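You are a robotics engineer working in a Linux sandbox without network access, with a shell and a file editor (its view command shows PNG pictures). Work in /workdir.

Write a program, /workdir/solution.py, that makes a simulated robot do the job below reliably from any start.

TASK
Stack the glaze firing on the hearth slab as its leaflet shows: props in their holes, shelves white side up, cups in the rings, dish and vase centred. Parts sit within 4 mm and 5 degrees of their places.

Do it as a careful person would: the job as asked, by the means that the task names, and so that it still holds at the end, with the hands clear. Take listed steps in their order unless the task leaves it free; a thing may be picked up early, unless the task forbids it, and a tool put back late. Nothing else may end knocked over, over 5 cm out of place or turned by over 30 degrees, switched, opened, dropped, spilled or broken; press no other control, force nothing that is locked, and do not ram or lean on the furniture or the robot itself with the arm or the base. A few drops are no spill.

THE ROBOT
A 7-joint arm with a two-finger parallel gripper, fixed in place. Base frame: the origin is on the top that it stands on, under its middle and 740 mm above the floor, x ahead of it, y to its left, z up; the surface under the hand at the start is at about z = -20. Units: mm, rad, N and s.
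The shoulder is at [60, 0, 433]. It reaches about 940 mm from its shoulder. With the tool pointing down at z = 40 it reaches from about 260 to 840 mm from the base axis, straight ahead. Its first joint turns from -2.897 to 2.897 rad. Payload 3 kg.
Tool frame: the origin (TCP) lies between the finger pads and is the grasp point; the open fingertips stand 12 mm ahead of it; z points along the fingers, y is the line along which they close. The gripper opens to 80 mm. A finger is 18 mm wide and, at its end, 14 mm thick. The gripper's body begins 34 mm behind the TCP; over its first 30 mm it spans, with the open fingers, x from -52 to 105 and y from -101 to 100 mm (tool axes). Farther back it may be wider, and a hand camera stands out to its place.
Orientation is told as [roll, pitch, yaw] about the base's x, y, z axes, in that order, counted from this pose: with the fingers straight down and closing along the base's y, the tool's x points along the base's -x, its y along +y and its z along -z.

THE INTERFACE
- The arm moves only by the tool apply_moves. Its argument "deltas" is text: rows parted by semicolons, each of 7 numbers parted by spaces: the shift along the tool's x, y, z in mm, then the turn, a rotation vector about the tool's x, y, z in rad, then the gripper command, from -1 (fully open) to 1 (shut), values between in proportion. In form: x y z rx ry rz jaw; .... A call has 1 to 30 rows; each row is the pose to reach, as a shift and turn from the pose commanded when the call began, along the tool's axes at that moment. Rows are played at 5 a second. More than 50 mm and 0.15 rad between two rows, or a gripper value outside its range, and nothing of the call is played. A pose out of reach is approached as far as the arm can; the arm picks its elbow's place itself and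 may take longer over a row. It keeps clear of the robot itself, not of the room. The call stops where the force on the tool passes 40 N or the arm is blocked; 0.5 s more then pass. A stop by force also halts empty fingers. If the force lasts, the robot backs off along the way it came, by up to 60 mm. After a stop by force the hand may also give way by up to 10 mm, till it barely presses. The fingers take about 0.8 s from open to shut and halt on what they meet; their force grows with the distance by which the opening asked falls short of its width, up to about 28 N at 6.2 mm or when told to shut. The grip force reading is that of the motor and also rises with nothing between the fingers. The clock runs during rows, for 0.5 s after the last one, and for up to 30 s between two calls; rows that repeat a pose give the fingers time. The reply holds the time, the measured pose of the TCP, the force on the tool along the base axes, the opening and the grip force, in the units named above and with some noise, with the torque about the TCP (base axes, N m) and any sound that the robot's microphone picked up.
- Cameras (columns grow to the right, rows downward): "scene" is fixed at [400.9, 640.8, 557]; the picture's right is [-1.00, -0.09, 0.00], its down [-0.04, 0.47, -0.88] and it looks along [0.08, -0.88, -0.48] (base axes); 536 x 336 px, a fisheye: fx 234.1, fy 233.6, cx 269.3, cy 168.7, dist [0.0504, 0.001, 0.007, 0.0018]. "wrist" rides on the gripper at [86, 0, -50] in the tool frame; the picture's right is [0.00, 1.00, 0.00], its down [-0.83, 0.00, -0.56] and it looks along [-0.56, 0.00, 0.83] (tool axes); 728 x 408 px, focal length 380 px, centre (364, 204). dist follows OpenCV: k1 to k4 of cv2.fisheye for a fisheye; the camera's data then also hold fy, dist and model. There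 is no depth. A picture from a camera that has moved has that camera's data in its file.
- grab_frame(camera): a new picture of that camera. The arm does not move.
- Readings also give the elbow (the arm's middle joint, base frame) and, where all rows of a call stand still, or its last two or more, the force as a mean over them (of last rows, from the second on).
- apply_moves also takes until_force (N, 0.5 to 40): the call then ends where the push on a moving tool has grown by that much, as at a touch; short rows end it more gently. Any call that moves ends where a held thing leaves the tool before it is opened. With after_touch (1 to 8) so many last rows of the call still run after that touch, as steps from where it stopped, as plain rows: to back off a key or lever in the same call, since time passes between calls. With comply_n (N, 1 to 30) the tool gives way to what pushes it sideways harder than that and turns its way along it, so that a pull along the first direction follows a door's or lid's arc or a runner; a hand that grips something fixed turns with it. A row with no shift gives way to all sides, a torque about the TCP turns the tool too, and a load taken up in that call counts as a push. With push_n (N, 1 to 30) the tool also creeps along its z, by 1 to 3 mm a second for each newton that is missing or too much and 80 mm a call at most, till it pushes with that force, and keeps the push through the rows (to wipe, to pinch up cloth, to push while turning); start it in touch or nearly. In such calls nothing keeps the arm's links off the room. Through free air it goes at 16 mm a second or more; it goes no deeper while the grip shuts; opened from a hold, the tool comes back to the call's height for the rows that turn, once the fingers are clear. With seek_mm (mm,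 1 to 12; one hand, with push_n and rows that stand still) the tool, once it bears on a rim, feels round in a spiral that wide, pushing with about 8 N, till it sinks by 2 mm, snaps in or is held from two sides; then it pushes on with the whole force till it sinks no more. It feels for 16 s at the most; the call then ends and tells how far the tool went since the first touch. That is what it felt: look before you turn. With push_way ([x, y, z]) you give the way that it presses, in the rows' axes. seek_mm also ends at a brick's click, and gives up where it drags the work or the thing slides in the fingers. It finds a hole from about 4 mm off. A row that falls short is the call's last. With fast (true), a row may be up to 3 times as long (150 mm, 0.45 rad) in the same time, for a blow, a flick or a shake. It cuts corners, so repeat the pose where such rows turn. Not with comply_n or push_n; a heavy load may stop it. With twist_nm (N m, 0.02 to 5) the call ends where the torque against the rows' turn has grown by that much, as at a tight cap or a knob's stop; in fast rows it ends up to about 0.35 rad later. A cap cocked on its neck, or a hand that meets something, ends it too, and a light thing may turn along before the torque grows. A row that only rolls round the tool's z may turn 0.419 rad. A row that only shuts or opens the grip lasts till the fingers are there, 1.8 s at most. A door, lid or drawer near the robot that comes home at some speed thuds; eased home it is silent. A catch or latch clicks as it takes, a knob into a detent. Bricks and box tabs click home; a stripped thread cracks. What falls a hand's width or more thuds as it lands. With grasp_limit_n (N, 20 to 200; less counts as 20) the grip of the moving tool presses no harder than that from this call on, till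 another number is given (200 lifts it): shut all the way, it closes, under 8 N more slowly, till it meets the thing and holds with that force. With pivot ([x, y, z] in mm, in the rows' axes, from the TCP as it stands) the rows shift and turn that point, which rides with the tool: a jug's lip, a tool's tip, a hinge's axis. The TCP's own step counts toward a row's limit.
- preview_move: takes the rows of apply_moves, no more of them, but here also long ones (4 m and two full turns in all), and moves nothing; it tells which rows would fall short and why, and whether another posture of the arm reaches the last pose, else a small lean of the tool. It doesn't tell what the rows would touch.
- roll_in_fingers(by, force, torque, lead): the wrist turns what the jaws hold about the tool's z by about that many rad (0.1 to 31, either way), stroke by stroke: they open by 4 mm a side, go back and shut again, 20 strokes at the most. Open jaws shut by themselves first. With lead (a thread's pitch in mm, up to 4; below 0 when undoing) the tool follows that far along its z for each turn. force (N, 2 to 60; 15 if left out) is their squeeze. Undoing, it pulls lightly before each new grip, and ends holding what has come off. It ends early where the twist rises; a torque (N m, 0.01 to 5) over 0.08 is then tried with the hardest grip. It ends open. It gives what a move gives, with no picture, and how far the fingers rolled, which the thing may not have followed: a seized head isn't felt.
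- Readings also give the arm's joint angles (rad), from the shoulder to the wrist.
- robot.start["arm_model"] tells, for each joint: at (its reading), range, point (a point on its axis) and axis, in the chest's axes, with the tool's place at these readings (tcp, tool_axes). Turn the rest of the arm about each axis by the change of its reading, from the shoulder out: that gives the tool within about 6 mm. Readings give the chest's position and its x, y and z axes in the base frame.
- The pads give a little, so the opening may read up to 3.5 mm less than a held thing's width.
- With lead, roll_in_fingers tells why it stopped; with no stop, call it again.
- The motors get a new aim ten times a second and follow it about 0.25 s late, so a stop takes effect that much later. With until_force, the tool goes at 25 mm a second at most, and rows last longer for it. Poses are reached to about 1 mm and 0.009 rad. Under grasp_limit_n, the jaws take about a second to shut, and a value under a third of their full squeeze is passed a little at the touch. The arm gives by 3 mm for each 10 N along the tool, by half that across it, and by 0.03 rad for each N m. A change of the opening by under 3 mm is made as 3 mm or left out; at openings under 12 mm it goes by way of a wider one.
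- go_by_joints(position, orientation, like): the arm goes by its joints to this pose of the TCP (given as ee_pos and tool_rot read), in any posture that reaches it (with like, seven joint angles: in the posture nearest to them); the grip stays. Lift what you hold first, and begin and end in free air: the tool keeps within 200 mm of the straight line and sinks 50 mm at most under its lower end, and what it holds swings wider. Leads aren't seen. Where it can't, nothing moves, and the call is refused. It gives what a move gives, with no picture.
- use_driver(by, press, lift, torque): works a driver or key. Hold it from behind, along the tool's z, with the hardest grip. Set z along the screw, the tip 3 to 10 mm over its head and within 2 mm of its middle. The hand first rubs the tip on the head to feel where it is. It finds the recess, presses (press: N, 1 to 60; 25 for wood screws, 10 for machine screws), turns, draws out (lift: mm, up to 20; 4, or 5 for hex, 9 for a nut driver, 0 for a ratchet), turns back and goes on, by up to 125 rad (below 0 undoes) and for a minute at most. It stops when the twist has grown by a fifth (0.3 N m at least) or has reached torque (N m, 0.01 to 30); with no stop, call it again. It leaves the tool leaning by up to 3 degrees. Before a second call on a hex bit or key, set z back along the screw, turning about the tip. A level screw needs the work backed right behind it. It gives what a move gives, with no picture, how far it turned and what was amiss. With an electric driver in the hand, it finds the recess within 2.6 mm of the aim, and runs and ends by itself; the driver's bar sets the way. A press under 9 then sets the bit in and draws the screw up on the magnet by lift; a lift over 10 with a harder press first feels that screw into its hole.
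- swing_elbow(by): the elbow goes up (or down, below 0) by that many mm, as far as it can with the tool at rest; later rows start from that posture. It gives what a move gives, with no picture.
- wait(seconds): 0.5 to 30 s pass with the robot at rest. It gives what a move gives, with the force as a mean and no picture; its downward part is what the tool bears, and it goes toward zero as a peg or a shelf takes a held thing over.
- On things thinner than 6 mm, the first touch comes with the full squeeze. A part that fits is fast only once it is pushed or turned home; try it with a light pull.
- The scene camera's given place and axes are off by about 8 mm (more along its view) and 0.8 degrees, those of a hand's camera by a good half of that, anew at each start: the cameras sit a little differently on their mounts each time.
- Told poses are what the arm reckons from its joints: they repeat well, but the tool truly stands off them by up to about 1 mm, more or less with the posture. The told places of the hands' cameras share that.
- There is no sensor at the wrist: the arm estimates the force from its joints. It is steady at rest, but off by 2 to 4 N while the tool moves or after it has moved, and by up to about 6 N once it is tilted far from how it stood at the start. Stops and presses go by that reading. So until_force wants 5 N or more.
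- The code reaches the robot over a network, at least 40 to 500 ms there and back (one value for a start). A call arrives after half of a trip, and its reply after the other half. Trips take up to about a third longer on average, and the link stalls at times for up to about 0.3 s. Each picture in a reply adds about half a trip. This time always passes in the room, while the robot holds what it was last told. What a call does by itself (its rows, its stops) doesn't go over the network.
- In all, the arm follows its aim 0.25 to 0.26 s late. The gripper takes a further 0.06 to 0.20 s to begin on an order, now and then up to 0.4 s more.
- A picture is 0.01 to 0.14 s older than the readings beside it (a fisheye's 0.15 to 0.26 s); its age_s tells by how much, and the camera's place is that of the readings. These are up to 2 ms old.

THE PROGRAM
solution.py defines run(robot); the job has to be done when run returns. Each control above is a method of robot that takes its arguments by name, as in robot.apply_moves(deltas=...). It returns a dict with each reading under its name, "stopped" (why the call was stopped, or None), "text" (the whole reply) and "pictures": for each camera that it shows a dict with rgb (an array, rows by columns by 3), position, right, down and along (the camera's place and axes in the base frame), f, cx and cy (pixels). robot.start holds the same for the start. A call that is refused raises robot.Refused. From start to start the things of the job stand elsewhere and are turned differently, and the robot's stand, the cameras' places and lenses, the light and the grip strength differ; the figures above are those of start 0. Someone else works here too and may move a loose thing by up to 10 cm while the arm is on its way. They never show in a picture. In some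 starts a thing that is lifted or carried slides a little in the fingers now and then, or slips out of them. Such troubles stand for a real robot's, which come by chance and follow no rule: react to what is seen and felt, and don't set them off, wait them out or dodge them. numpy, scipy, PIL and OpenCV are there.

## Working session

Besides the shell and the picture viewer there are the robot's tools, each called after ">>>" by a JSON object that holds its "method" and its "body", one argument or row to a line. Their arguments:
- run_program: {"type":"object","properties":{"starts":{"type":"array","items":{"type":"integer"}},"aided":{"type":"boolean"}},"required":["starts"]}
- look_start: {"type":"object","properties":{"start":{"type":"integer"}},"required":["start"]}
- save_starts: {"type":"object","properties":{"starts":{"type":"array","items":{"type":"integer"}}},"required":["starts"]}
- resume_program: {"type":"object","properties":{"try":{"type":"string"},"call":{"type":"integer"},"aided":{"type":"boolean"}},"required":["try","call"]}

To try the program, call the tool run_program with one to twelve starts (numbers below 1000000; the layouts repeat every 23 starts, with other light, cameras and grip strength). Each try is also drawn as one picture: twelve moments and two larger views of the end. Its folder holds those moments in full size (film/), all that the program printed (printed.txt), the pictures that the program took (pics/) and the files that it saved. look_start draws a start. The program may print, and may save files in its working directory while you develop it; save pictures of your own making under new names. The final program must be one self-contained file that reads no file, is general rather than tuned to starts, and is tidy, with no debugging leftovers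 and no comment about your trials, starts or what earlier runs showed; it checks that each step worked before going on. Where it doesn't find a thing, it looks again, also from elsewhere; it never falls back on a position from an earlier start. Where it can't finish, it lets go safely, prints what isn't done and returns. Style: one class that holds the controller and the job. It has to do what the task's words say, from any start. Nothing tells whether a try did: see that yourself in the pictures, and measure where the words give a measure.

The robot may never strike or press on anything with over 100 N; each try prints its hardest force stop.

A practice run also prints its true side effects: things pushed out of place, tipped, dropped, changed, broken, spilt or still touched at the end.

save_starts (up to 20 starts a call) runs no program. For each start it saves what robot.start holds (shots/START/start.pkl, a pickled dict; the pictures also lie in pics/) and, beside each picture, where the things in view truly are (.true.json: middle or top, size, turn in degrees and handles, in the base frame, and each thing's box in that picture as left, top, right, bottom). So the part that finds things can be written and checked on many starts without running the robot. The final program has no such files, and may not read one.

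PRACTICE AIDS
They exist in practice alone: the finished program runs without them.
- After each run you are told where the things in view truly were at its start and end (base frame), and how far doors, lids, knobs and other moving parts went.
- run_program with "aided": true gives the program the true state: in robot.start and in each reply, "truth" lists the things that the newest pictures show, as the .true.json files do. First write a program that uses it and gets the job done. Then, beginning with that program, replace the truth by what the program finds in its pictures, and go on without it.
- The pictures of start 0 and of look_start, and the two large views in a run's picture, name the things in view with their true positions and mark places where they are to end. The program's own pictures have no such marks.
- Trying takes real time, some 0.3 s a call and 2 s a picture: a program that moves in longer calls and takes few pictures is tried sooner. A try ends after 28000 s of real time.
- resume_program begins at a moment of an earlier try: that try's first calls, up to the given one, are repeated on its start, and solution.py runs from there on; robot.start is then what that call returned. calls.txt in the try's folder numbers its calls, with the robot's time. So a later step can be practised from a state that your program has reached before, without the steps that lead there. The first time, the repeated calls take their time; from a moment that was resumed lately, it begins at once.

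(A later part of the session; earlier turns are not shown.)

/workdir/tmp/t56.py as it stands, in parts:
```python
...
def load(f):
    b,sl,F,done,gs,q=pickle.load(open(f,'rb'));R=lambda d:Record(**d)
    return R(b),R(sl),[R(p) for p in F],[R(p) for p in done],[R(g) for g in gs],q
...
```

```bash
cd /workdir; cat tmp/lg.sh; cat tmp/dev_lib.py; cat tmp/dev_run.py; tmp/lg.sh 029 134 200 | head -120
```

```text
#!/bin/sh
# usage: lg.sh run start : compact outline
grep -n -E "choose_move|^ *! |STATE|stock|< (lower|confirm)|REFUSED" runs/$1_start$2/log.txt | sed -e 's/np.float[0-9]*//g' | cut -c1-${3:-200}

import pickle,time,os,traceback
np.set_printoptions(precision=2,suppress=True,linewidth=200)
LOG=open('log.txt','w')
def log(*a):
    print(*a,file=LOG,flush=True)
def tkind(t):
    n=t['name']
    if n=='kiln shelf': return 'shelf'
    if n=='hearth slab': return 'slab'
    if 'prop' in n: return n.split()[0]
    if 'glazed' in n: return n.split()[-1]
class Spy:
    def __init__(s,r): s.r=r;s.start=r.start;s.Refused=r.Refused;s.last=r.start;s.truth=r.start.get('truth');s.calls=0
    def done(s,name,o,extra=''):
        s.calls+=1;s.last=o
        log('      #%d t%.1f %s'%(s.calls,o['t'],name),np.array(o['ee_pos']),'w%.1f'%o['gripper_width'],'F',np.array(o['ft_force']),o.get('stopped') or '',extra,o.get('sound') or '');return o
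    def go_by_joints(s,**k):
        try: o=s.r.go_by_joints(**k);return s.done('joints',o,'dq%.2f'%np.abs(np.array(o['joint angles'])-k['like']).max())
        except s.r.Refused as e: log('      REFUSED',np.array(s.last['joint angles']),np.array(k['like']),str(e)[:150]);raise
    def apply_moves(s,**k): return s.done('moves%d'%(k['deltas'].count(';')+1),s.r.apply_moves(**k))
    def wait(s,**k): return s.done('wait',s.r.wait(**k))
    def grab_frame(s,**k):
        o=s.r.grab_frame(**k);s.calls+=1;s.truth=o.get('truth');return o
def show(x):
    if isinstance(x,Record) and hasattr(x,'pos'): return '%s%s%s'%(x.kind,np.round(x.pos,1),np.round(x.R[:,2],2))
    if isinstance(x,Record) and hasattr(x,'grip'): return 'move %s -> %s cost %.1f lean %.0f'%(show(x.part),show(x.goal),x.cost,np.degrees(tilt_of(-x.grip.tool.R[:,2])))
    if isinstance(x,Record) and hasattr(x,'share'): return 'fit %s n%d s%.2f'%(show(x.thing),x.count,x.share)
    if isinstance(x,Record) and hasattr(x,'rgb'): return 'v%d'%x.n
    if isinstance(x,Record) and hasattr(x,'q_back'): return 'stand %s q%s open%.0f'%(show(x.tool),x.q,x.opening)
    if isinstance(x,Record): return 'rec'
    if isinstance(x,(list,tuple)) and x and isinstance(x[0],Record): return '['+' '.join(map(show,x))+']'
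    if isinstance(x,(list,tuple)) and len(x)>3: return '[..%d]'%len(x)
    return str(x).replace('\n','')[:80]
class Dev(KilnStacker):
    n=0;depth=0;k=0
    def picture(s,told=None):
        v=super().picture(told)
        pickle.dump(dict(rgb=v.rgb,pos=v.tool.pos,R=v.tool.R,width=v.width,truth=s.robot.truth,t=s.robot.last['t'],f=v.f,state=s.state()),open('v%03d.pkl'%s.n,'wb'));v.n=s.n;s.n+=1
        log('      pic v%d'%v.n)
        return v
    def state(s): return {k:v for k,v in s.__dict__.items() if k not in('robot','depth')}
    def err(s,p):
        T=[t for t in s.robot.truth or [] if tkind(t)==p.kind]
        if not T: return '?'
        t=min(T,key=lambda t:norm(np.array(t['centre'])-p.pos));d=p.pos-t['centre']
        return str(np.round(d,1))+'t%d'%t['tilt'] if norm(d)<40 else '?'
    def advance(s):
        pickle.dump(s.state(),open('state%d.pkl'%s.robot.calls,'wb'));log('STATE',s.robot.calls,'cpu %.0f'%time.process_time())
        if s.robot.calls>800: raise Stuck('dev limit')
        super().advance()
    def take_stock(s,views):
        super().take_stock(views)
        log('   stock slab',show(s.slab),'placed',[(p.kind,s.err(p)) for p in s.placed()],'missing',s.missing())
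        for p in s.parts: log('     ',show(p),'s%.2f'%getattr(p,'share',0),getattr(p,'sure',None),s.err(p))
    def check_load(s,view):
        a=s.load;r=super().check_load(view)
        if s.load: log('   load',show(s.load),'change',np.round(pose_error(a,s.load),3),'err',s.err(carried(view.tool,s.load)))
        return r
def traced(name):
    f=getattr(Dev,name)
    def g(s,*a,**k):
        log(' '*s.depth+'>',name,*map(show,a));s.depth+=1
        try: r=f(s,*a,**k)
        except Exception as e: log(' '*s.depth+'!',name,repr(e));raise
        finally: s.depth-=1
        if r is not None: log(' '*s.depth+'<',name,show(r))
        return r
    setattr(Dev,name,g)
for name in 'touch_down feel_for_hole find_slab calibrate look_round search sighted_shift take stack_shift lower release put confirm let_go inspect_stack rise'.split():
    if hasattr(Dev,name): traced(name)
def traced_fn(name):
    f=globals()[name]
    def g(*a,**k):
        t=time.process_time();r=f(*a,**k);log('    .',name,show(r),'%.1fs'%(time.process_time()-t));return r
    globals()[name]=g
for name in 'choose_move make_room fit_held fit_held_shelf'.split(): traced_fn(name)
_m=Dev.match
def _match(s,thing,*a,**k):
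    r=_m(s,thing,*a,**k)
    if r.count: log('    . match',thing.kind,np.round(r.thing.pos-thing.pos,1),'n%d s%.2f'%(r.count,r.share),s.err(r.thing))
    return r
Dev.match=_match


def run(robot):
    k=Dev(Spy(robot))
    try: k.run()
    except Exception:
        log(traceback.format_exc());print(traceback.format_exc()[-600:])
    print('t',k.robot.last['t'],'calls',k.robot.calls,'cpu %.0f'%time.process_time())
77:   stock slab slab[536.7 325.5  17. ][ 0. -0.  1.] placed [] missing {}
91:STATE 56 cpu 61
92:    . choose_move move tall[399.6 240.4  31. ][0. 0. 1.] -> tall[491.5 280.2  52. ][0. 0. 1.] cost 0.4 lean 0 6.9s
142:< confirm True
143:STATE 80 cpu 69
144:    . choose_move move tall[537.9 532.   31. ][0. 0. 1.] -> tall[598.5 309.1  52. ][0. 0. 1.] cost 0.4 lean 0 9.6s
194:< confirm True
195:STATE 104 cpu 79
196:    . choose_move move tall[274.  605.7  31. ][0. 0. 1.] -> tall[520.  387.3  52. ][0. 0. 1.] cost 0.3 lean 0 2.2s
251:< confirm True
252:STATE 130 cpu 82
253:    . choose_move move cup[827.8 331.7   0. ][0.72 0.69 0.04] -> cup[604.2 117.   14.3][-0.87  0.5   0.  ] cost 7.6 lean 110 93.6s
314:   stock slab slab[536.7 325.5  17. ][ 0. -0.  1.] placed [('tall', '[-0.5  0.2  0. ]t0'), ('tall', '[-1.5  0.1  0. ]t0'), ('tall', '[-1.   0.3  0. ]t0')] missing {}
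325:STATE 162 cpu 179
326:    . choose_move move cup[608.6 121.4  12.8][-0.85  0.53  0.03] -> cup[548.7 281.1  37.5][0. 0. 1.] cost 6.4 lean 50 26.0s
385:< confirm True
386:STATE 186 cpu 207
387:    . choose_move move cup[745.2 148.7  12.5][0. 0. 1.] -> cup[492.2 337.4  37.5][0. 0. 1.] cost 0.7 lean 0 17.8s
448:< confirm True
449:STATE 212 cpu 226
450:    . choose_move move cup[804.7  65.4  12.5][0. 0. 1.] -> cup[569.2 358.1  37.5][0. 0. 1.] cost 0.9 lean 0 13.5s
529:   stock slab slab[536.7 325.5  17. ][ 0. -0.  1.] placed [('tall', '[-0.5  0.2  0. ]t0'), ('tall', '[-1.5  0.1  0. ]t0'), ('tall', '[-1.   0.3  0. ]t0'), ('cup', '[-0.8 -0.6  0.5]t0'), ('cup', '[
537:STATE 246 cpu 243
538:    . choose_move move shelf[240.8 432.3  71.5][0.7  0.7  0.17] -> shelf[536.7 325.5  92. ][0. 0. 1.] cost 5.7 lean 90 1.2s
611:   stock slab slab[536.7 325.5  17. ][ 0. -0.  1.] placed [('tall', '[-0.5  0.2  0. ]t0'), ('tall', '[-0.5  0.1  0. ]t0'), ('tall', '[-1.   0.3  0. ]t0'), ('cup', '[-0.8  0.4  0.5]t0'), ('cup', '[
618:STATE 280 cpu 251
619:    . choose_move move short[360.1 734.6  -0.2][-0.38  0.85 -0.36] -> short[491.5 280.2 119.5][0. 0. 1.] cost 2.0 lean 30 7.6s
627: ! take Setback('the short prop is not where it was')
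645:   stock slab slab[536.7 325.5  17. ][ 0. -0.  1.] placed [('tall', '[-0.5  0.2  0. ]t0'), ('tall', '[-0.5  0.1  0. ]t0'), ('tall', '[-1.   0.3  0. ]t0'), ('cup', '[-0.8  0.4  0.5]t0'), ('cup', '[
715:   stock slab slab[536.7 325.5  17. ][ 0. -0.  1.] placed [('tall', '[-0.5  0.2  0. ]t0'), ('tall', '[-0.5  0.1  0. ]t0'), ('tall', '[-1.   0.3  0. ]t0'), ('cup', '[-0.8  0.4  0.5]t0'), ('cup', '[
740:   stock slab slab[536.7 325.5  17. ][ 0. -0.  1.] placed [('tall', '[-0.5  0.2  0. ]t0'), ('tall', '[-0.5  0.1  0. ]t0'), ('tall', '[-1.   0.3  0. ]t0'), ('cup', '[-0.8  0.4  0.5]t0'), ('cup', '[
747:STATE 348 cpu 292
748:    . choose_move move short[565.4 487.4  18.5][0. 0. 1.] -> short[491.5 280.2 119.5][0. 0. 1.] cost 0.7 lean 0 16.1s
798:< confirm True
799:STATE 372 cpu 309
800:    . choose_move None 4.2s
860:   stock slab slab[536.7 325.5  17. ][ 0. -0.  1.] placed [('tall', '[-0.5  0.2  0. ]t0'), ('tall', '[-0.5  0.1  0. ]t0'), ('tall', '[-1.   0.3  0. ]t0'), ('cup', '[-0.8  0.4  0.5]t0'), ('cup', '[
884:   stock slab slab[536.7 325.5  17. ][ 0. -0.  1.] placed [('tall', '[-0.5  0.2  0. ]t0'), ('tall', '[-0.5  0.1  0. ]t0'), ('tall', '[-1.   0.3  0. ]t0'), ('cup', '[-0.8  0.4  0.5]t0'), ('cup', '[
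889:STATE 415 cpu 341
890:    . choose_move move short[604.6 117.4  18.5][0. 0. 1.] -> short[598.5 309.1 119.5][0. 0. 1.] cost 0.3 lean 0 7.4s
945:< confirm True
946:STATE 441 cpu 350
947:    . choose_move None 0.0s
1017:   stock slab slab[536.7 325.5  17. ][ 0. -0.  1.] placed [('tall', '[-0.5  0.2  0. ]t0'), ('tall', '[-1.5  0.1  0. ]t0'), ('tall', '[-1.   0.3  0. ]t0'), ('cup', '[-0.8  0.4  0.5]t0'), ('cup', '
1064:   stock slab slab[536.7 325.5  17. ][ 0. -0.  1.] placed [('tall', '[-0.5  0.2  0. ]t0'), ('tall', '[-1.5  0.1  0. ]t0'), ('tall', '[-1.   0.3  0. ]t0'), ('cup', '[-0.8  0.4  0.5]t0'), ('cup', '
1133:   stock slab slab[536.7 325.5  17. ][ 0. -0.  1.] placed [('tall', '[-0.5  0.2  0. ]t0'), ('tall', '[-1.5  0.1  0. ]t0'), ('tall', '[-1.   0.3  0. ]t0'), ('cup', '[-0.8  0.4  0.5]t0'), ('cup', '
1137:STATE 562 cpu 414
1138:    . choose_move None 0.0s
1206:   stock slab slab[536.7 325.5  17. ][ 0. -0.  1.] placed [('tall', '[-0.5  0.2  0. ]t0'), ('tall', '[-1.5  0.1  0. ]t0'), ('tall', '[-1.   0.3  0. ]t0'), ('cup', '[-0.8  0.4  0.5]t0'), ('cup', '
1253:   stock slab slab[536.7 325.5  17. ][ 0. -0.  1.] placed [('tall', '[-0.5  0.2  0. ]t0'), ('tall', '[-1.5  0.1  0. ]t0'), ('tall', '[-1.   0.3  0. ]t0'), ('cup', '[-0.8  0.4  0.5]t0'), ('cup', '
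1322:   stock slab slab[536.7 325.5  17. ][ 0. -0.  1.] placed [('tall', '[-0.5  0.2  0. ]t0'), ('tall', '[-1.5  0.1  0. ]t0'), ('tall', '[-1.   0.3  0. ]t0'), ('cup', '[-0.8  0.4  0.5]t0'), ('cup', '
1326:STATE 681 cpu 481
1327:    . choose_move None 0.0s
1395:   stock slab slab[536.7 325.5  17. ][ 0. -0.  1.] placed [('tall', '[-0.5  0.2  0. ]t0'), ('tall', '[-1.5  0.1  0. ]t0'), ('tall', '[-1.   0.3  0. ]t0'), ('cup', '[-0.8  0.4  0.5]t0'), ('cup', '
1442:   stock slab slab[536.7 325.5  17. ][ 0. -0.  1.] placed [('tall', '[-0.5  0.2  0. ]t0'), ('tall', '[-1.5  0.1  0. ]t0'), ('tall', '[-1.   0.3  0. ]t0'), ('cup', '[-0.8  0.4  0.5]t0'), ('cup', '
1511:   stock slab slab[536.7 325.5  17. ][ 0. -0.  1.] placed [('tall', '[-0.5  0.2  0. ]t0'), ('tall', '[-1.5  0.1  0. ]t0'), ('tall', '[-1.   0.3  0. ]t0'), ('cup', '[-0.8  0.4  0.5]t0'), ('cup', '
1515:STATE 800 cpu 546
1516:    . choose_move None 0.0s
1584:   stock slab slab[536.7 325.5  17. ][ 0. -0.  1.] placed [('tall', '[-0.5  0.2  0. ]t0'), ('tall', '[-1.5  0.1  0. ]t0'), ('tall', '[-1.   0.3  0. ]t0'), ('cup', '[-0.8  0.4  0.5]t0'), ('cup', '
1631:   stock slab slab[536.7 325.5  17. ][ 0. -0.  1.] placed [('tall', '[-0.5  0.2  0. ]t0'), ('tall', '[-1.5  0.1  0. ]t0'), ('tall', '[-1.   0.3  0. ]t0'), ('cup', '[-0.8  0.4  0.5]t0'), ('cup', '
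1700:   stock slab slab[536.7 325.5  17. ][ 0. -0.  1.] placed [('tall', '[-0.5  0.2  0. ]t0'), ('tall', '[-1.5  0.1  0. ]t0'), ('tall', '[-1.   0.3  0. ]t0'), ('cup', '[-0.8  0.4  0.5]t0'), ('cup', '
1704:STATE 919 cpu 597
```

```bash
cd /workdir; sed -n '77,92p;252,324p' runs/029_start134/log.txt | sed -e 's/np.float[0-9]*//g' | cut -c1-220; cat tmp/sv.py
```

```text
   stock slab slab[536.7 325.5  17. ][ 0. -0.  1.] placed [] missing {}
      shelf[300.8 492.5  71.3][0.7  0.7  0.17] s0.93 True [-1.2 -0.5  0.3]t80
      shelf[240.8 432.3  71.5][0.7  0.7  0.17] s0.93 True [-1.2  0.3  0.5]t80
      tall[399.6 240.4  31. ][0. 0. 1.] s0.94 True [-0.4  0.4  0. ]t0
      tall[537.9 532.   31. ][0. 0. 1.] s0.92 True [-1.1 -0.   0. ]t0
      tall[274.  605.7  31. ][0. 0. 1.] s0.92 True [-1.  -0.3  0. ]t0
      short[360.1 734.6  -0.2][-0.38  0.85 -0.36] s0.92 True [-0.9 -0.4 -0.2]t111
      short[430.6 414.4  18.5][0. 0. 1.] s0.92 True [-0.4  0.4 -0.5]t0
      short[565.4 487.4  18.5][0. 0. 1.] s0.89 True [-0.6  0.4 -0.5]t0
      cup[827.8 331.7   0. ][0.72 0.69 0.04] s0.93 True [-1.2  1.7  0. ]t88
      cup[745.2 148.7  12.5][0. 0. 1.] s0.92 True [-0.8  0.7  0.5]t0
      cup[804.7  65.4  12.5][0. 0. 1.] s0.89 True [-0.3  1.4  0.5]t0
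      dish[688.3   8.1   7. ][0. 0. 1.] s0.95 True [-0.7  1.1  0. ]t0
      vase[902.7 176.5  33. ][0. 0. 1.] s0.86 True [-1.3  1.5  0. ]t0
STATE 56 cpu 61
    . choose_move move tall[399.6 240.4  31. ][0. 0. 1.] -> tall[491.5 280.2  52. ][0. 0. 1.] cost 0.4 lean 0 6.9s
STATE 130 cpu 82
    . choose_move move cup[827.8 331.7   0. ][0.72 0.69 0.04] -> cup[604.2 117.   14.3][-0.87  0.5   0.  ] cost 7.6 lean 110 93.6s
> take move cup[827.8 331.7   0. ][0.72 0.69 0.04] -> cup[604.2 117.   14.3][-0.87  0.5   0.  ] cost 7.6 lean 110
      #131 t274.6 moves1 [520.7 387.8 146.5] w55.8 F [ 0.1  0.8 -1.4]   
      #132 t277.6 joints [790.3 311.3  70.2] w55.8 F [-0.8  1.7 -0.1]  dq0.01 
 > sighted_shift cup[827.8 331.7   0. ][0.72 0.69 0.04]
      #133 t278.8 wait [790.3 311.3  70.3] w55.8 F [-0.6  1.7  0. ]   
      pic v34
    . match cup [0.8 1.  0.1] n109 s0.78 [-0.4  2.7  0.1]t88
 < sighted_shift [0.76 1.02 0.06]
      #135 t282.7 moves13 [817.  323.    6.3] w55.8 F [ 0.4  1.1 -0.4]   
 > sighted_shift cup[827.8 331.7   0. ][0.72 0.69 0.04]
      #136 t283.9 wait [816.8 322.6   5.3] w55.8 F [ 0.5  0.  -0.8]   
      pic v35
    . match cup [-0.5  0.4  0. ] n84 s0.77 [-1.7  2.1  0. ]t88
 < sighted_shift [-0.52  0.39  0.02]
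      #138 t285.9 moves1 [816.8 322.5   5.2] w40.6 F [ 0.5 -0.1 -1.2]   
      #139 t288.0 moves3 [817.6 322.   17.5] w40.6 F [ 0.7 -0.3 -1.6]   
      #140 t289.5 moves4 [816.1 323.1  60.2] w40.6 F [ 0.6  0.4 -2. ]   
> put move cup[827.8 331.7   0. ][0.72 0.69 0.04] -> cup[604.2 117.   14.3][-0.87  0.5   0.  ] cost 7.6 lean 110 False
 > lower stand tool[617.6 110.6  20.8][-0.38  0.03 -0.93] q[ 0.09  0.97  0.08  1.68  0.02  0.87 -2.45] open53 False
      #141 t290.9 joints [810.  300.9 101.3] w40.6 F [ 1.5  0.1 -1.9]  dq0.03 
      #142 t294.0 joints [641.  122.8 150.4] w40.6 F [ 1.2  0.8 -1.5]  dq0.03 
      #143 t295.1 joints [618.3 110.8  65.6] w40.6 F [-0.1 -0.2 -0.4]  dq0.03 
      #144 t296.4 wait [618.2 110.7  65.7] w40.6 F [ 0.1 -0.6  0.6]   
      pic v36
    . fit_held cup[604.4 117.5  59.9][-0.87  0.5  -0.  ] 0.1s
   load cup[-12.4   0.   10.7][-0.94  0.    0.34] change [0. 0.] err [-1.6  1.5 -0.1]t90
      #146 t298.9 moves7 [617.5 110.5  30.7] w40.6 F [ 0.1 -0.2 -1.9]   
      #147 t300.1 wait [617.6 110.5  30.5] w40.6 F [ 0.1 -0.1 -1.9]   
      pic v37
    . fit_held cup[603.8 117.3  24.8][-0.87  0.5   0.  ] 0.0s
   load cup[-12.4   0.   10.7][-0.94  0.    0.34] change [0. 0.] err [-2.2  1.3 -0.2]t90
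  > touch_down tool[617.9 110.2  20. ][-0.38  0.03 -0.93] [0. 0. 1.]
      #149 t303.0 moves9 [618.2 110.   19.7] w40.6 F [1.6 0.4 1.9]   
  < touch_down -0.33582153028549655
 > release 52.79832019449204
      #150 t304.1 moves1 [617.9 110.   18.4] w52.6 F [ 0.2  0.6 -0.7]   
      #151 t305.4 moves3 [625.5 109.5  36.7] w52.6 F [-0.2  0.3 -1.8]   
      #152 t306.7 moves3 [644.4 107.2  83.9] w52.6 F [ 0.6 -0.8 -1.2]   
> look_round [604.17 117.03  14.31]
      #153 t308.0 moves1 [644.3 107.2  83.8] w79.6 F [ 0.7 -0.7 -1.1]   
      #154 t310.7 joints [549.4 166.4 208.2] w79.6 F [ 0.7  0.3 -0.8]  dq0.03 
      #155 t311.9 wait [549.7 166.8 207.9] w79.6 F [-0.4 -0.1  0. ]   
      pic v38
      #157 t317.9 joints [554.5 117.3 222.7] w79.6 F [1.  0.  0.9]  dq0.00 
      #158 t319.1 wait [554.6 117.2 222.7] w79.6 F [0.8 0.  1. ]   
      pic v39
      #160 t322.0 joints [643.9  67.1 206.7] w79.6 F [ 0.   0.3 -1.2]  dq0.02 
      #161 t323.2 wait [643.8  67.3 206.8] w79.6 F [-0.1  0.6 -1. ]   
      pic v40
< look_round [v38 v39 v40]
> search [v38 v39 v40]
    . match slab [ 0.   0.2 -0.2] n193 s0.98 [ 2.7  3.7 11.8]t0
    . match slab [-0.1  0.3  0. ] n27 s1.00 [ 2.6  3.8 12. ]t0
    . match slab [-0.1 -0.  -0. ] n80 s1.00 [ 2.6  3.5 12. ]t0
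    . match slab [ 0.2  0.  -0. ] n86 s0.98 [ 2.9  3.6 12. ]t0
    . match tall [-0.7  0.8 -0. ] n192 s0.97 [-1.2  1.  -0. ]t0
    . match tall [ 0.  -0.1  0.1] n89 s1.00 [-1.4 -0.1  0.1]t0
    . match cup [ 0.3 -0.3  0.3] n323 s0.85 [-0.5  0.4  0.8]t0
    . match cup [ 0.1 -0.2  0.2] n320 s0.79 [-0.2  1.2  0.7]t0
    . match dish [ 0.4 -0.4  0.4] n386 s0.95 [-0.3  0.7  0.4]t0
   stock slab slab[536.7 325.5  17. ][ 0. -0.  1.] placed [('tall', '[-0.5  0.2  0. ]t0'), ('tall', '[-1.5  0.1  0. ]t0'), ('tall', '[-1.   0.3  0. ]t0')] missing {}
      shelf[300.8 492.5  71.3][0.7  0.7  0.17] s0.93 True [-1.2 -0.5  0.3]t80
      shelf[240.8 432.3  71.5][0.7  0.7  0.17] s0.93 True [-1.2  0.3  0.5]t80
      short[360.1 734.6  -0.2][-0.38  0.85 -0.36] s0.92 True [-0.9 -0.4 -0.2]t111
      short[430.6 414.4  18.5][0. 0. 1.] s0.92 True [-0.4  0.4 -0.5]t0
      short[565.4 487.4  18.5][0. 0. 1.] s0.89 True [-0.6  0.4 -0.5]t0
      cup[745.2 148.7  12.5][0. 0. 1.] s0.92 True [-0.8  0.7  0.5]t0
      cup[804.7  65.4  12.5][0. 0. 1.] s0.89 True [-0.3  1.4  0.5]t0
      dish[688.3   8.1   7. ][0. 0. 1.] s0.95 True [-0.7  1.1  0. ]t0
      vase[902.7 176.5  33. ][0. 0. 1.] s0.86 True [-1.3  1.5  0. ]t0
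      cup[608.6 121.4  12.8][-0.85  0.53  0.03] s0.95 True [-1.4  0.4  0.8]t88
"""sv.py run start cols scale n n n... : montage of saved views with the known state drawn"""
import sys;sys.path.insert(0,'/workdir/tmp')
from world import *
def lv(run,s,n):
    d=pickle.load(open(f'/workdir/runs/{run}_start{s}/v{n:03d}.pkl','rb'))
    v=develop(Record(rgb=d['rgb'],tool=body('tool',d['pos'],d['R']),width=d['width'],f=d['f'],centre=np.array([363.5,203.5]),truth=d['truth'],n=n,st=Record(**d['state'])))
    return v
def known(v):
    T=[s.part for s in v.st.steps if s.part]+list(v.st.parts)
    if v.st.load:T.append(carried(v.tool,v.st.load))
    return T
if __name__=='__main__':
    run,s,cols,sc=sys.argv[1],sys.argv[2],int(sys.argv[3]),float(sys.argv[4]);I=[]
    for a in sys.argv[5:]:
        v=lv(run,s,int(a.rstrip('r')));im=draw(v,v.st.mount,[] if a.endswith('r') else known(v),sc=1)
        cv2.putText(im,a,(5,20),0,.7,(0,255,255),2);I.append(im)
    sheet(I,cols,sc=sc)
```

```bash
cd /workdir; sed -n '529,660p' runs/029_start134/log.txt | sed -e 's/np.float[0-9]*//g' | cut -c1-200; ls runs/029_start134 | head -30
```

```text
   stock slab slab[536.7 325.5  17. ][ 0. -0.  1.] placed [('tall', '[-0.5  0.2  0. ]t0'), ('tall', '[-1.5  0.1  0. ]t0'), ('tall', '[-1.   0.3  0. ]t0'), ('cup', '[-0.8 -0.6  0.5]t0'), ('cup', '[-1.3
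      shelf[300.8 492.5  71.3][0.7  0.7  0.17] s0.93 True [-1.2 -0.5  0.3]t80
      shelf[240.8 432.3  71.5][0.7  0.7  0.17] s0.93 True [-1.2  0.3  0.5]t80
      short[360.1 734.6  -0.2][-0.38  0.85 -0.36] s0.92 True [-0.9 -0.4 -0.2]t111
      short[430.6 414.4  18.5][0. 0. 1.] s0.92 True [-0.4  0.4 -0.5]t0
      short[565.4 487.4  18.5][0. 0. 1.] s0.89 True [-1.6  0.4 -0.5]t0
      dish[688.3   8.1   7. ][0. 0. 1.] s0.95 True [-0.7  1.1  0. ]t0
      vase[902.7 176.5  33. ][0. 0. 1.] s0.86 True [-1.3  1.5  0. ]t0
STATE 246 cpu 243
    . choose_move move shelf[240.8 432.3  71.5][0.7  0.7  0.17] -> shelf[536.7 325.5  92. ][0. 0. 1.] cost 5.7 lean 90 1.2s
> take move shelf[240.8 432.3  71.5][0.7  0.7  0.17] -> shelf[536.7 325.5  92. ][0. 0. 1.] cost 5.7 lean 90
      #247 t507.4 moves1 [595.7 292.1 234.2] w23.7 F [ 2.1  0.  -0.3]   
      #248 t511.7 joints [225.2 417.8 197.1] w23.7 F [ 0.9  0.5 -0.5]  dq0.02 
 > sighted_shift shelf[240.8 432.3  71.5][0.7  0.7  0.17]
      #249 t512.9 wait [225.  417.7 197.1] w23.7 F [ 0.9  0.6 -0.3]   
      pic v58
    . match shelf [-0.1 -0.2 -0. ] n58 s0.95 [-1.3  0.1  0.5]t80
 < sighted_shift [-0.12 -0.16 -0.01]
      #251 t516.8 moves12 [233.7 425.1 128.5] w23.7 F [1.4 0.3 0. ]   
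 > sighted_shift shelf[240.8 432.3  71.5][0.7  0.7  0.17]
      #252 t518.0 wait [233.7 425.1 128.6] w23.7 F [1.3 0.2 0.1]   
      pic v59
    . match shelf [-0.1 -0.1  0. ] n134 s1.00 [-1.3  0.2  0.5]t80
 < sighted_shift [-0.11 -0.12  0.03]
      #254 t519.6 moves1 [233.8 425.2 128.8] w10.0 F [ 1.8  2.6 -0.5]   
      #255 t521.1 moves4 [232.5 423.8 140.5] w10.0 F [ 2.6  0.3 -4.3]   
      #256 t522.9 moves5 [225.5 416.8 199. ] w10.0 F [ 0.9  1.9 -4.7]   
> put move shelf[240.8 432.3  71.5][0.7  0.7  0.17] -> shelf[536.7 325.5  92. ][0. 0. 1.] cost 5.7 lean 90 True
 > lower stand tool[575.9 286.5 111.7][-0.7   0.7  -0.16] q[ 0.16  1.22  0.03  1.25  0.97  1.79 -1.  ] open68 True
      #257 t525.1 joints [263.1 416.4 278.3] w10.0 F [ 0.9  0.2 -2.7]  dq0.04 
      #258 t531.0 joints [541.7 318.8 261.7] w10.0 F [-1.3 -1.7 -4.5]  dq0.02 
      #259 t532.5 joints [575.8 286.9 145.9] w10.0 F [-2.5 -0.6 -4.9]  dq0.01 
      #260 t533.7 wait [575.8 286.5 146.2] w10.0 F [-1.1 -0.6 -4.7]   
      pic v60
    . fit_held_shelf shelf[535.4 327.  136.9][-0.12  0.11  0.99] 1.6s
   load shelf[-0.1 -0.1 58. ][0. 1. 0.] change [0.35 0.  ] err [ 0.4  1.  -0.1]t9
  > stack_shift v60 [535.52 326.7  102.72]
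    . match tall [-0.3 -0.  -0. ] n49 s0.94 [-0.8  0.2 -0. ]t0
    . match tall [ 0.5 -0.5 -0. ] n33 s1.00 [ 0.1 -0.4 -0. ]t0
    . match tall [ 0.6 -0.  -0.1] n89 s0.90 [-0.4  0.3 -0.1]t0
  < stack_shift [ 0.3  -0.11 -0.  ]
      #262 t537.7 moves6 [575.6 286.8 121.9] w10.0 F [-1.3 -0.9 -3.2]   
      #263 t538.9 wait [575.6 286.8 122.1] w10.0 F [-1.1 -0.9 -3.2]   
      pic v61
    . fit_held_shelf shelf[535.1 327.3 112.7][-0.12  0.11  0.99] 1.4s
   load shelf[-0.  -0.2 58. ][0. 1. 0.] change [0.07 0.  ] err [-0.9  0.3 -0.3]t9
  > stack_shift v61 [535.52 326.7  102.72]
    . match tall [-0.6  0.1  0.1] n55 s0.98 [-1.1  0.3  0.1]t0
    . match tall [ 0.3 -0.3 -0. ] n27 s1.00 [-0.1 -0.2 -0. ]t0
    . match tall [ 0.3  0.2 -0. ] n64 s0.94 [-0.6  0.5 -0. ]t0
  < stack_shift [-0.02  0.05  0.  ]
  > touch_down tool[576.1 286.3 111.8][-0.7   0.7  -0.15] [0. 0. 1.]
      #265 t543.2 moves9 [576.6 286.2 110.8] w10.0 F [-1.9  0.1 -2.2]   
  < touch_down -0.9683587370113287
 > release 68.1313074548256
      #266 t547.3 moves17 [576.5 286.5 110.7] w66.5 F [-1.5 -0.2 -2.2]   
      #267 t548.8 moves3 [590.4 272.1 113.1] w66.5 F [-0.7 -0.1 -0.3]   
      #268 t550.1 moves3 [625.  238.  121.3] w66.5 F [-1.6 -1.5 -1.6]   
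> inspect_stack
 > look_round [536.69 325.53  92.  ] 270
      #269 t551.2 moves1 [625.5 237.6 121.4] w80.0 F [-1.6 -1.3 -1.3]   
      #270 t552.9 joints [646.7 261.  206.7] w80.0 F [-2.1 -1.  -0.7]  dq0.02 
      #271 t555.2 joints [532.4 399.5 231.7] w80.0 F [ 1.5 -1.5  1.4]  dq0.01 
      #272 t557.0 joints [529.1 417.6 254. ] w80.0 F [ 3.4 -0.6  0.8]  dq0.02 
      #273 t558.2 wait [529.1 417.6 254. ] w80.0 F [ 3.3 -0.6  0.8]   
      pic v62
      #275 t562.2 joints [503.9 304.  283. ] w80.0 F [ 2.  -0.3 -0.4]  dq0.04 
      #276 t563.4 wait [503.9 304.  283.1] w80.0 F [ 2.2 -0.8 -0.6]   
      pic v63
      #278 t566.1 joints [596.1 292.1 274.2] w80.0 F [ 0.5 -0.2 -0.3]  dq0.01 
      #279 t567.4 wait [595.5 292.1 274.5] w80.0 F [ 0.4 -0.3  0.4]   
      pic v64
 < look_round [v62 v63 v64]
 > search [v62 v63 v64]
    . match slab [ 0.  -0.1 -0.1] n85 s1.00 [ 2.7  3.4 11.9]t0
    . match slab [ 0.1 -0.1 -0. ] n30 s1.00 [ 2.8  3.5 12. ]t0
    . match slab [ 0.1 -0.3 -0. ] n27 s1.00 [ 2.8  3.3 12. ]t0
    . match slab [ 0.1  0.3 -0. ] n28 s1.00 [ 2.8  3.8 12. ]t0
    . match shelf [-0.4  0.1 -0.1] n672 s0.95 [-0.7  0.6 -0.1]t0
    . match shelf [-0.8  0.3  0.5] n35 s1.00 [-2.   0.7  0.8]t80
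    . match short [-0.3  0.2 -0. ] n171 s0.94 [-0.7  0.5 -0.5]t0
    . match short [-0.3 -0.1 -0. ] n148 s0.94 [-0.9  0.3 -0.5]t0
   stock slab slab[536.7 325.5  17. ][ 0. -0.  1.] placed [('tall', '[-0.5  0.2  0. ]t0'), ('tall', '[-0.5  0.1  0. ]t0'), ('tall', '[-1.   0.3  0. ]t0'), ('cup', '[-0.8  0.4  0.5]t0'), ('cup', '[-1.3
      shelf[300.8 492.5  71.3][0.7  0.7  0.17] s0.93 True [-1.2  0.5  0.3]t80
      short[360.1 734.6  -0.2][-0.38  0.85 -0.36] s0.92 True [-0.9 -0.4 -0.2]t111
      short[430.6 414.4  18.5][0. 0. 1.] s0.92 True [-0.4  0.4 -0.5]t0
      short[565.4 487.4  18.5][0. 0. 1.] s0.89 True [-0.6  0.4 -0.5]t0
      dish[688.3   8.1   7. ][0. 0. 1.] s0.95 True [-0.7  1.1  0. ]t0
      vase[902.7 176.5  33. ][0. 0. 1.] s0.86 True [-1.3  1.5  0. ]t0
STATE 280 cpu 251
    . choose_move move short[360.1 734.6  -0.2][-0.38  0.85 -0.36] -> short[491.5 280.2 119.5][0. 0. 1.] cost 2.0 lean 30 7.6s
> take move short[360.1 734.6  -0.2][-0.38  0.85 -0.36] -> short[491.5 280.2 119.5][0. 0. 1.] cost 2.0 lean 30
      #281 t577.2 moves1 [595.5 292.1 274.5] w40.0 F [ 0.5 -0.4  0.1]   
      #282 t580.9 joints [383.9 684.2  59.7] w40.0 F [ 0.3 -1.4 -0.6]  dq0.05 
 > sighted_shift short[360.1 734.6  -0.2][-0.38  0.85 -0.36]
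      #283 t582.1 wait [384.  684.1  59.7] w40.0 F [ 0.5 -1.4 -0.6]   
      pic v65
    . match short [ 0.7 -0.6 -0. ] n77 s0.09 ?
 ! take Setback('the short prop is not where it was')
> rise
      #285 t588.0 moves6 [384.  683.7 179.4] w40.0 F [-1.3 -1.5 -1. ]   
> look_round [360.07 734.64  -0.19] 320
      #286 t589.3 moves1 [384.  683.7 179.2] w80.0 F [-1.4 -1.5 -1. ]   
      #287 t592.2 joints [294.3 732.9 224.4] w80.0 F [ 1.5  1.2 -0.3]  dq0.01 
      #288 t593.4 wait [294.3 733.  224.5] w80.0 F [ 1.2  1.3 -0.4]   
      pic v66
      #290 t597.0 joints [362.  649.4 225.1] w80.0 F [ 0.9 -0.8 -0.8]  dq0.02 
      #291 t598.2 wait [362.  649.4 225.2] w80.0 F [ 0.9 -1.  -0.8]   
      pic v67
      #293 t602.1 joints [444.4 633.5 196.6] w80.0 F [-0.6 -0.3 -0.6]  dq0.04 
      #294 t603.3 wait [444.4 633.6 196.6] w80.0 F [-0.6 -0.1 -0.7]   
      pic v68
< look_round [v66 v67 v68]
> search [v66 v67 v68]
    . match shelf [-0.1 -0.4  0.5] n40 s0.78 [-1.3  0.1  0.8]t80
    . match short [-0.8  0.2  0. ] n219 s0.06 ?
   stock slab slab[536.7 325.5  17. ][ 0. -0.  1.] placed [('tall', '[-0.5  0.2  0. ]t0'), ('tall', '[-0.5  0.1  0. ]t0'), ('tall', '[-1.   0.3  0. ]t0'), ('cup', '[-0.8  0.4  0.5]t0'), ('cup', '[-1.3
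      shelf[300.8 492.5  71.3][0.7  0.7  0.17] s0.93 True [-1.2  0.5  0.3]t80
      short[430.6 414.4  18.5][0. 0. 1.] s0.92 True [-0.4  0.4 -0.5]t0
      short[565.4 487.4  18.5][0. 0. 1.] s0.89 True [-0.6  0.4 -0.5]t0
      dish[688.3   8.1   7. ][0. 0. 1.] s0.95 True [-0.7  1.1  0. ]t0
      vase[902.7 176.5  33. ][0. 0. 1.] s0.86 True [-1.3  1.5  0. ]t0
      #296 t609.5 joints [761.4  72.8 268.8] w80.0 F [-0.2  0.6  0.9]  dq0.04 
      #297 t610.7 wait [761.1  74.5 268.2] w80.0 F [1.2 0.9 0. ]   
      pic v69
      #299 t613.9 joints [605.8 230.  268.1] w80.0 F [-0.4 -0.2  0.6]  dq0.04 
      #300 t615.0 wait [605.9 230.  268. ] w80.0 F [ 0.4 -0.5  1.3]   
      pic v70
      #302 t620.0 joints [525.4 287.4 213.5] w80.0 F [0.8 1.3 0.6]  dq0.03 
      #303 t624.3 joints [459.  391.1 278.2] w80.0 F [-0.2  0.3  1.2]  dq0.01 
      #304 t625.5 wait [459.  391.1 278.1] w80.0 F [-0.2  0.1  1.5]   
      pic v71
calls.txt
film
film.png
log.txt
pics
printed.txt
solution.py
state104.pkl
state130.pkl
state162.pkl
state186.pkl
state212.pkl
state246.pkl
state280.pkl
state348.pkl
state372.pkl
state415.pkl
state441.pkl
state56.pkl
state562.pkl
state681.pkl
state80.pkl
state800.pkl
state919.pkl
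v000.pkl
v001.pkl
v002.pkl
v003.pkl
v004.pkl
v005.pkl
```

```bash
cd /workdir; export OMP_NUM_THREADS=1; cat > tmp/t91.py <<'E'
import sys,pickle,glob,numpy as np
sys.path.insert(0,'/workdir/tmp')
from world import *
run,s,name=sys.argv[1:4]
for f in sorted(glob.glob(f'runs/{run}_start{s}/v*.pkl'))[:int(sys.argv[4])]:
    d=pickle.load(open(f,'rb'))
    T=[(np.round(t['centre']).tolist(),t['tilt']) for t in d['truth'] or [] if name in t['name']]
    print(f[-8:-4],'%.0f'%d['t'],T)
E
python3 tmp/t91.py 029 134 short 90
```

```text
v000 0 [([431.0, 414.0, 19.0], 0), ([566.0, 487.0, 19.0], 0), ([361.0, 735.0, 0.0], 111)]
v001 8 [([431.0, 414.0, 19.0], 0), ([566.0, 487.0, 19.0], 0), ([361.0, 735.0, 0.0], 111)]
v002 13 [([431.0, 414.0, 19.0], 0), ([566.0, 487.0, 19.0], 0), ([361.0, 735.0, 0.0], 111)]
v003 18 [([431.0, 414.0, 19.0], 0), ([566.0, 487.0, 19.0], 0), ([361.0, 735.0, 0.0], 111)]
v004 23 [([431.0, 414.0, 19.0], 0), ([566.0, 487.0, 19.0], 0), ([361.0, 735.0, 0.0], 111)]
v005 42 [([431.0, 414.0, 19.0], 0), ([566.0, 487.0, 19.0], 0), ([361.0, 735.0, 0.0], 111)]
v006 46 [([431.0, 414.0, 19.0], 0), ([566.0, 487.0, 19.0], 0), ([361.0, 735.0, 0.0], 111)]
v007 50 [([431.0, 414.0, 19.0], 0), ([566.0, 487.0, 19.0], 0), ([361.0, 735.0, 0.0], 111)]
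v008 54 [([431.0, 414.0, 19.0], 0), ([566.0, 487.0, 19.0], 0), ([361.0, 735.0, 0.0], 111)]
v009 62 [([431.0, 414.0, 19.0], 0), ([566.0, 487.0, 19.0], 0), ([361.0, 735.0, 0.0], 111)]
v010 69 [([431.0, 414.0, 19.0], 0), ([566.0, 487.0, 19.0], 0), ([361.0, 735.0, 0.0], 111)]
v011 73 [([431.0, 414.0, 19.0], 0), ([566.0, 487.0, 19.0], 0), ([361.0, 735.0, 0.0], 111)]
v012 76 [([431.0, 414.0, 19.0], 0), ([566.0, 487.0, 19.0], 0), ([361.0, 735.0, 0.0], 111)]
v013 80 [([431.0, 414.0, 19.0], 0), ([566.0, 487.0, 19.0], 0), ([361.0, 735.0, 0.0], 111)]
v014 84 [([431.0, 414.0, 19.0], 0), ([566.0, 487.0, 19.0], 0), ([361.0, 735.0, 0.0], 111)]
v015 92 [([431.0, 414.0, 19.0], 0), ([566.0, 487.0, 19.0], 0), ([361.0, 735.0, 0.0], 111)]
v016 96 [([431.0, 414.0, 19.0], 0), ([566.0, 487.0, 19.0], 0), ([361.0, 735.0, 0.0], 111)]
v017 99 [([431.0, 414.0, 19.0], 0), ([566.0, 487.0, 19.0], 0), ([361.0, 735.0, 0.0], 111)]
v018 103 [([431.0, 414.0, 19.0], 0), ([566.0, 487.0, 19.0], 0), ([361.0, 735.0, 0.0], 111)]
v019 138 [([431.0, 414.0, 19.0], 0), ([566.0, 487.0, 19.0], 0), ([361.0, 735.0, 0.0], 111)]
v020 143 [([431.0, 414.0, 19.0], 0), ([566.0, 487.0, 19.0], 0), ([361.0, 735.0, 0.0], 111)]
v021 152 [([431.0, 414.0, 19.0], 0), ([566.0, 487.0, 19.0], 0), ([361.0, 735.0, 0.0], 111)]
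v022 156 [([431.0, 414.0, 19.0], 0), ([566.0, 487.0, 19.0], 0), ([361.0, 735.0, 0.0], 111)]
v023 164 [([431.0, 414.0, 19.0], 0), ([566.0, 487.0, 19.0], 0), ([361.0, 735.0, 0.0], 111)]
v024 179 [([431.0, 414.0, 19.0], 0), ([566.0, 487.0, 19.0], 0), ([361.0, 735.0, 0.0], 111)]
v025 184 [([431.0, 414.0, 19.0], 0), ([566.0, 487.0, 19.0], 0), ([361.0, 735.0, 0.0], 111)]
v026 195 [([431.0, 414.0, 19.0], 0), ([566.0, 487.0, 19.0], 0), ([361.0, 735.0, 0.0], 111)]
v027 199 [([431.0, 414.0, 19.0], 0), ([566.0, 487.0, 19.0], 0), ([361.0, 735.0, 0.0], 111)]
v028 206 [([431.0, 414.0, 19.0], 0), ([566.0, 487.0, 19.0], 0), ([361.0, 735.0, 0.0], 111)]
v029 217 [([431.0, 414.0, 19.0], 0), ([566.0, 487.0, 19.0], 0), ([361.0, 735.0, 0.0], 111)]
v030 222 [([431.0, 414.0, 19.0], 0), ([566.0, 487.0, 19.0], 0), ([361.0, 735.0, 0.0], 111)]
v031 232 [([431.0, 414.0, 19.0], 0), ([566.0, 487.0, 19.0], 0), ([361.0, 735.0, 0.0], 111)]
v032 235 [([431.0, 414.0, 19.0], 0), ([566.0, 487.0, 19.0], 0), ([361.0, 735.0, 0.0], 111)]
v033 243 [([431.0, 414.0, 19.0], 0), ([566.0, 487.0, 19.0], 0), ([361.0, 735.0, 0.0], 111)]
v034 279 [([431.0, 414.0, 19.0], 0), ([566.0, 487.0, 19.0], 0), ([361.0, 735.0, 0.0], 111)]
v035 284 [([431.0, 414.0, 19.0], 0), ([566.0, 487.0, 19.0], 0), ([361.0, 735.0, 0.0], 111)]
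v036 296 [([431.0, 414.0, 19.0], 0), ([566.0, 487.0, 19.0], 0), ([361.0, 735.0, 0.0], 111)]
v037 300 [([431.0, 414.0, 19.0], 0), ([566.0, 487.0, 19.0], 0), ([361.0, 735.0, 0.0], 111)]
v038 312 [([431.0, 414.0, 19.0], 0), ([566.0, 487.0, 19.0], 0), ([361.0, 735.0, 0.0], 111)]
v039 319 [([431.0, 414.0, 19.0], 0), ([566.0, 487.0, 19.0], 0), ([361.0, 735.0, 0.0], 111)]
v040 323 [([431.0, 414.0, 19.0], 0), ([566.0, 487.0, 19.0], 0), ([361.0, 735.0, 0.0], 111)]
v041 356 [([431.0, 414.0, 19.0], 0), ([566.0, 487.0, 19.0], 0), ([361.0, 735.0, 0.0], 111)]
v042 362 [([431.0, 414.0, 19.0], 0), ([566.0, 487.0, 19.0], 0), ([361.0, 735.0, 0.0], 111)]
v043 375 [([431.0, 414.0, 19.0], 0), ([566.0, 487.0, 19.0], 0), ([361.0, 735.0, 0.0], 111)]
v044 379 [([431.0, 414.0, 19.0], 0), ([566.0, 487.0, 19.0], 0), ([361.0, 735.0, 0.0], 111)]
v045 387 [([431.0, 414.0, 19.0], 0), ([566.0, 487.0, 19.0], 0), ([361.0, 735.0, 0.0], 111)]
v046 411 [([431.0, 414.0, 19.0], 0), ([566.0, 487.0, 19.0], 0), ([361.0, 735.0, 0.0], 111)]
v047 416 [([431.0, 414.0, 19.0], 0), ([566.0, 487.0, 19.0], 0), ([361.0, 735.0, 0.0], 111)]
v048 427 [([431.0, 414.0, 19.0], 0), ([566.0, 487.0, 19.0], 0), ([361.0, 735.0, 0.0], 111)]
v049 431 [([431.0, 414.0, 19.0], 0), ([566.0, 487.0, 19.0], 0), ([361.0, 735.0, 0.0], 111)]
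v050 439 [([431.0, 414.0, 19.0], 0), ([566.0, 487.0, 19.0], 0), ([361.0, 735.0, 0.0], 111)]
v051 461 [([431.0, 414.0, 19.0], 0), ([566.0, 487.0, 19.0], 0), ([361.0, 735.0, 0.0], 111)]
v052 466 [([431.0, 414.0, 19.0], 0), ([566.0, 487.0, 19.0], 0), ([361.0, 735.0, 0.0], 111)]
v053 478 [([431.0, 414.0, 19.0], 0), ([566.0, 487.0, 19.0], 0), ([361.0, 735.0, 0.0], 111)]
v054 482 [([431.0, 414.0, 19.0], 0), ([566.0, 487.0, 19.0], 0), ([361.0, 735.0, 0.0], 111)]
v055 495 [([431.0, 414.0, 19.0], 0), ([567.0, 487.0, 19.0], 0), ([361.0, 735.0, 0.0], 111)]
v056 499 [([431.0, 414.0, 19.0], 0), ([567.0, 487.0, 19.0], 0), ([361.0, 735.0, 0.0], 111)]
v057 503 [([431.0, 414.0, 19.0], 0), ([567.0, 487.0, 19.0], 0), ([361.0, 735.0, 0.0], 111)]
v058 513 [([431.0, 414.0, 19.0], 0), ([567.0, 487.0, 19.0], 0), ([361.0, 735.0, 0.0], 111)]
v059 518 [([431.0, 414.0, 19.0], 0), ([567.0, 487.0, 19.0], 0), ([361.0, 735.0, 0.0], 111)]
v060 534 [([431.0, 414.0, 19.0], 0), ([566.0, 487.0, 19.0], 0), ([361.0, 735.0, 0.0], 111)]
v061 539 [([431.0, 414.0, 19.0], 0), ([566.0, 487.0, 19.0], 0), ([361.0, 735.0, 0.0], 111)]
v062 558 [([431.0, 414.0, 19.0], 0), ([566.0, 487.0, 19.0], 0), ([361.0, 735.0, 0.0], 111)]
v063 563 [([431.0, 414.0, 19.0], 0), ([566.0, 487.0, 19.0], 0), ([361.0, 735.0, 0.0], 111)]
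v064 567 [([431.0, 414.0, 19.0], 0), ([566.0, 487.0, 19.0], 0), ([361.0, 735.0, 0.0], 111)]
v065 582 [([431.0, 414.0, 19.0], 0), ([566.0, 487.0, 19.0], 0), ([327.0, 889.0, -726.0], 90)]
v066 593 [([431.0, 414.0, 19.0], 0), ([566.0, 487.0, 19.0], 0), ([327.0, 889.0, -726.0], 90)]
v067 598 [([431.0, 414.0, 19.0], 0), ([566.0, 487.0, 19.0], 0), ([327.0, 889.0, -726.0], 90)]
v068 603 [([431.0, 414.0, 19.0], 0), ([566.0, 487.0, 19.0], 0), ([327.0, 889.0, -726.0], 90)]
v069 611 [([431.0, 414.0, 19.0], 0), ([566.0, 487.0, 19.0], 0), ([327.0, 889.0, -726.0], 90)]
v070 615 [([431.0, 414.0, 19.0], 0), ([566.0, 487.0, 19.0], 0), ([327.0, 889.0, -726.0], 90)]
v071 626 [([431.0, 414.0, 19.0], 0), ([566.0, 487.0, 19.0], 0), ([327.0, 889.0, -726.0], 90)]
v072 630 [([431.0, 414.0, 19.0], 0), ([566.0, 487.0, 19.0], 0), ([327.0, 889.0, -726.0], 90)]
v073 639 [([431.0, 414.0, 19.0], 0), ([566.0, 487.0, 19.0], 0), ([327.0, 889.0, -726.0], 90)]
v074 647 [([431.0, 414.0, 19.0], 0), ([566.0, 487.0, 19.0], 0), ([327.0, 889.0, -726.0], 90)]
v075 651 [([431.0, 414.0, 19.0], 0), ([566.0, 487.0, 19.0], 0), ([327.0, 889.0, -726.0], 90)]
v076 656 [([431.0, 414.0, 19.0], 0), ([566.0, 487.0, 19.0], 0), ([327.0, 889.0, -726.0], 90)]
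v077 660 [([431.0, 414.0, 19.0], 0), ([566.0, 487.0, 19.0], 0), ([327.0, 889.0, -726.0], 90)]
v078 664 [([431.0, 414.0, 19.0], 0), ([566.0, 487.0, 19.0], 0), ([327.0, 889.0, -726.0], 90)]
v079 671 [([431.0, 414.0, 19.0], 0), ([566.0, 487.0, 19.0], 0), ([327.0, 889.0, -726.0], 90)]
v080 676 [([431.0, 414.0, 19.0], 0), ([566.0, 487.0, 19.0], 0), ([327.0, 889.0, -726.0], 90)]
v081 680 [([431.0, 414.0, 19.0], 0), ([566.0, 487.0, 19.0], 0), ([327.0, 889.0, -726.0], 90)]
v082 683 [([431.0, 414.0, 19.0], 0), ([566.0, 487.0, 19.0], 0), ([327.0, 889.0, -726.0], 90)]
v083 706 [([431.0, 414.0, 19.0], 0), ([566.0, 487.0, 19.0], 0), ([327.0, 889.0, -726.0], 90)]
v084 711 [([431.0, 414.0, 19.0], 0), ([566.0, 487.0, 19.0], 0), ([327.0, 889.0, -726.0], 90)]
v085 715 [([431.0, 414.0, 19.0], 0), ([566.0, 487.0, 19.0], 0), ([327.0, 889.0, -726.0], 90)]
v086 739 [([431.0, 414.0, 19.0], 0), ([566.0, 487.0, 19.0], 0), ([327.0, 889.0, -726.0], 90)]
v087 744 [([431.0, 414.0, 19.0], 0), ([566.0, 487.0, 19.0], 0), ([327.0, 889.0, -726.0], 90)]
v088 754 [([431.0, 414.0, 19.0], 0), ([492.0, 280.0, 165.0], 0), ([327.0, 889.0, -726.0], 90)]
v089 758 [([431.0, 414.0, 19.0], 0), ([492.0, 280.0, 130.0], 0), ([327.0, 889.0, -726.0], 90)]
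```

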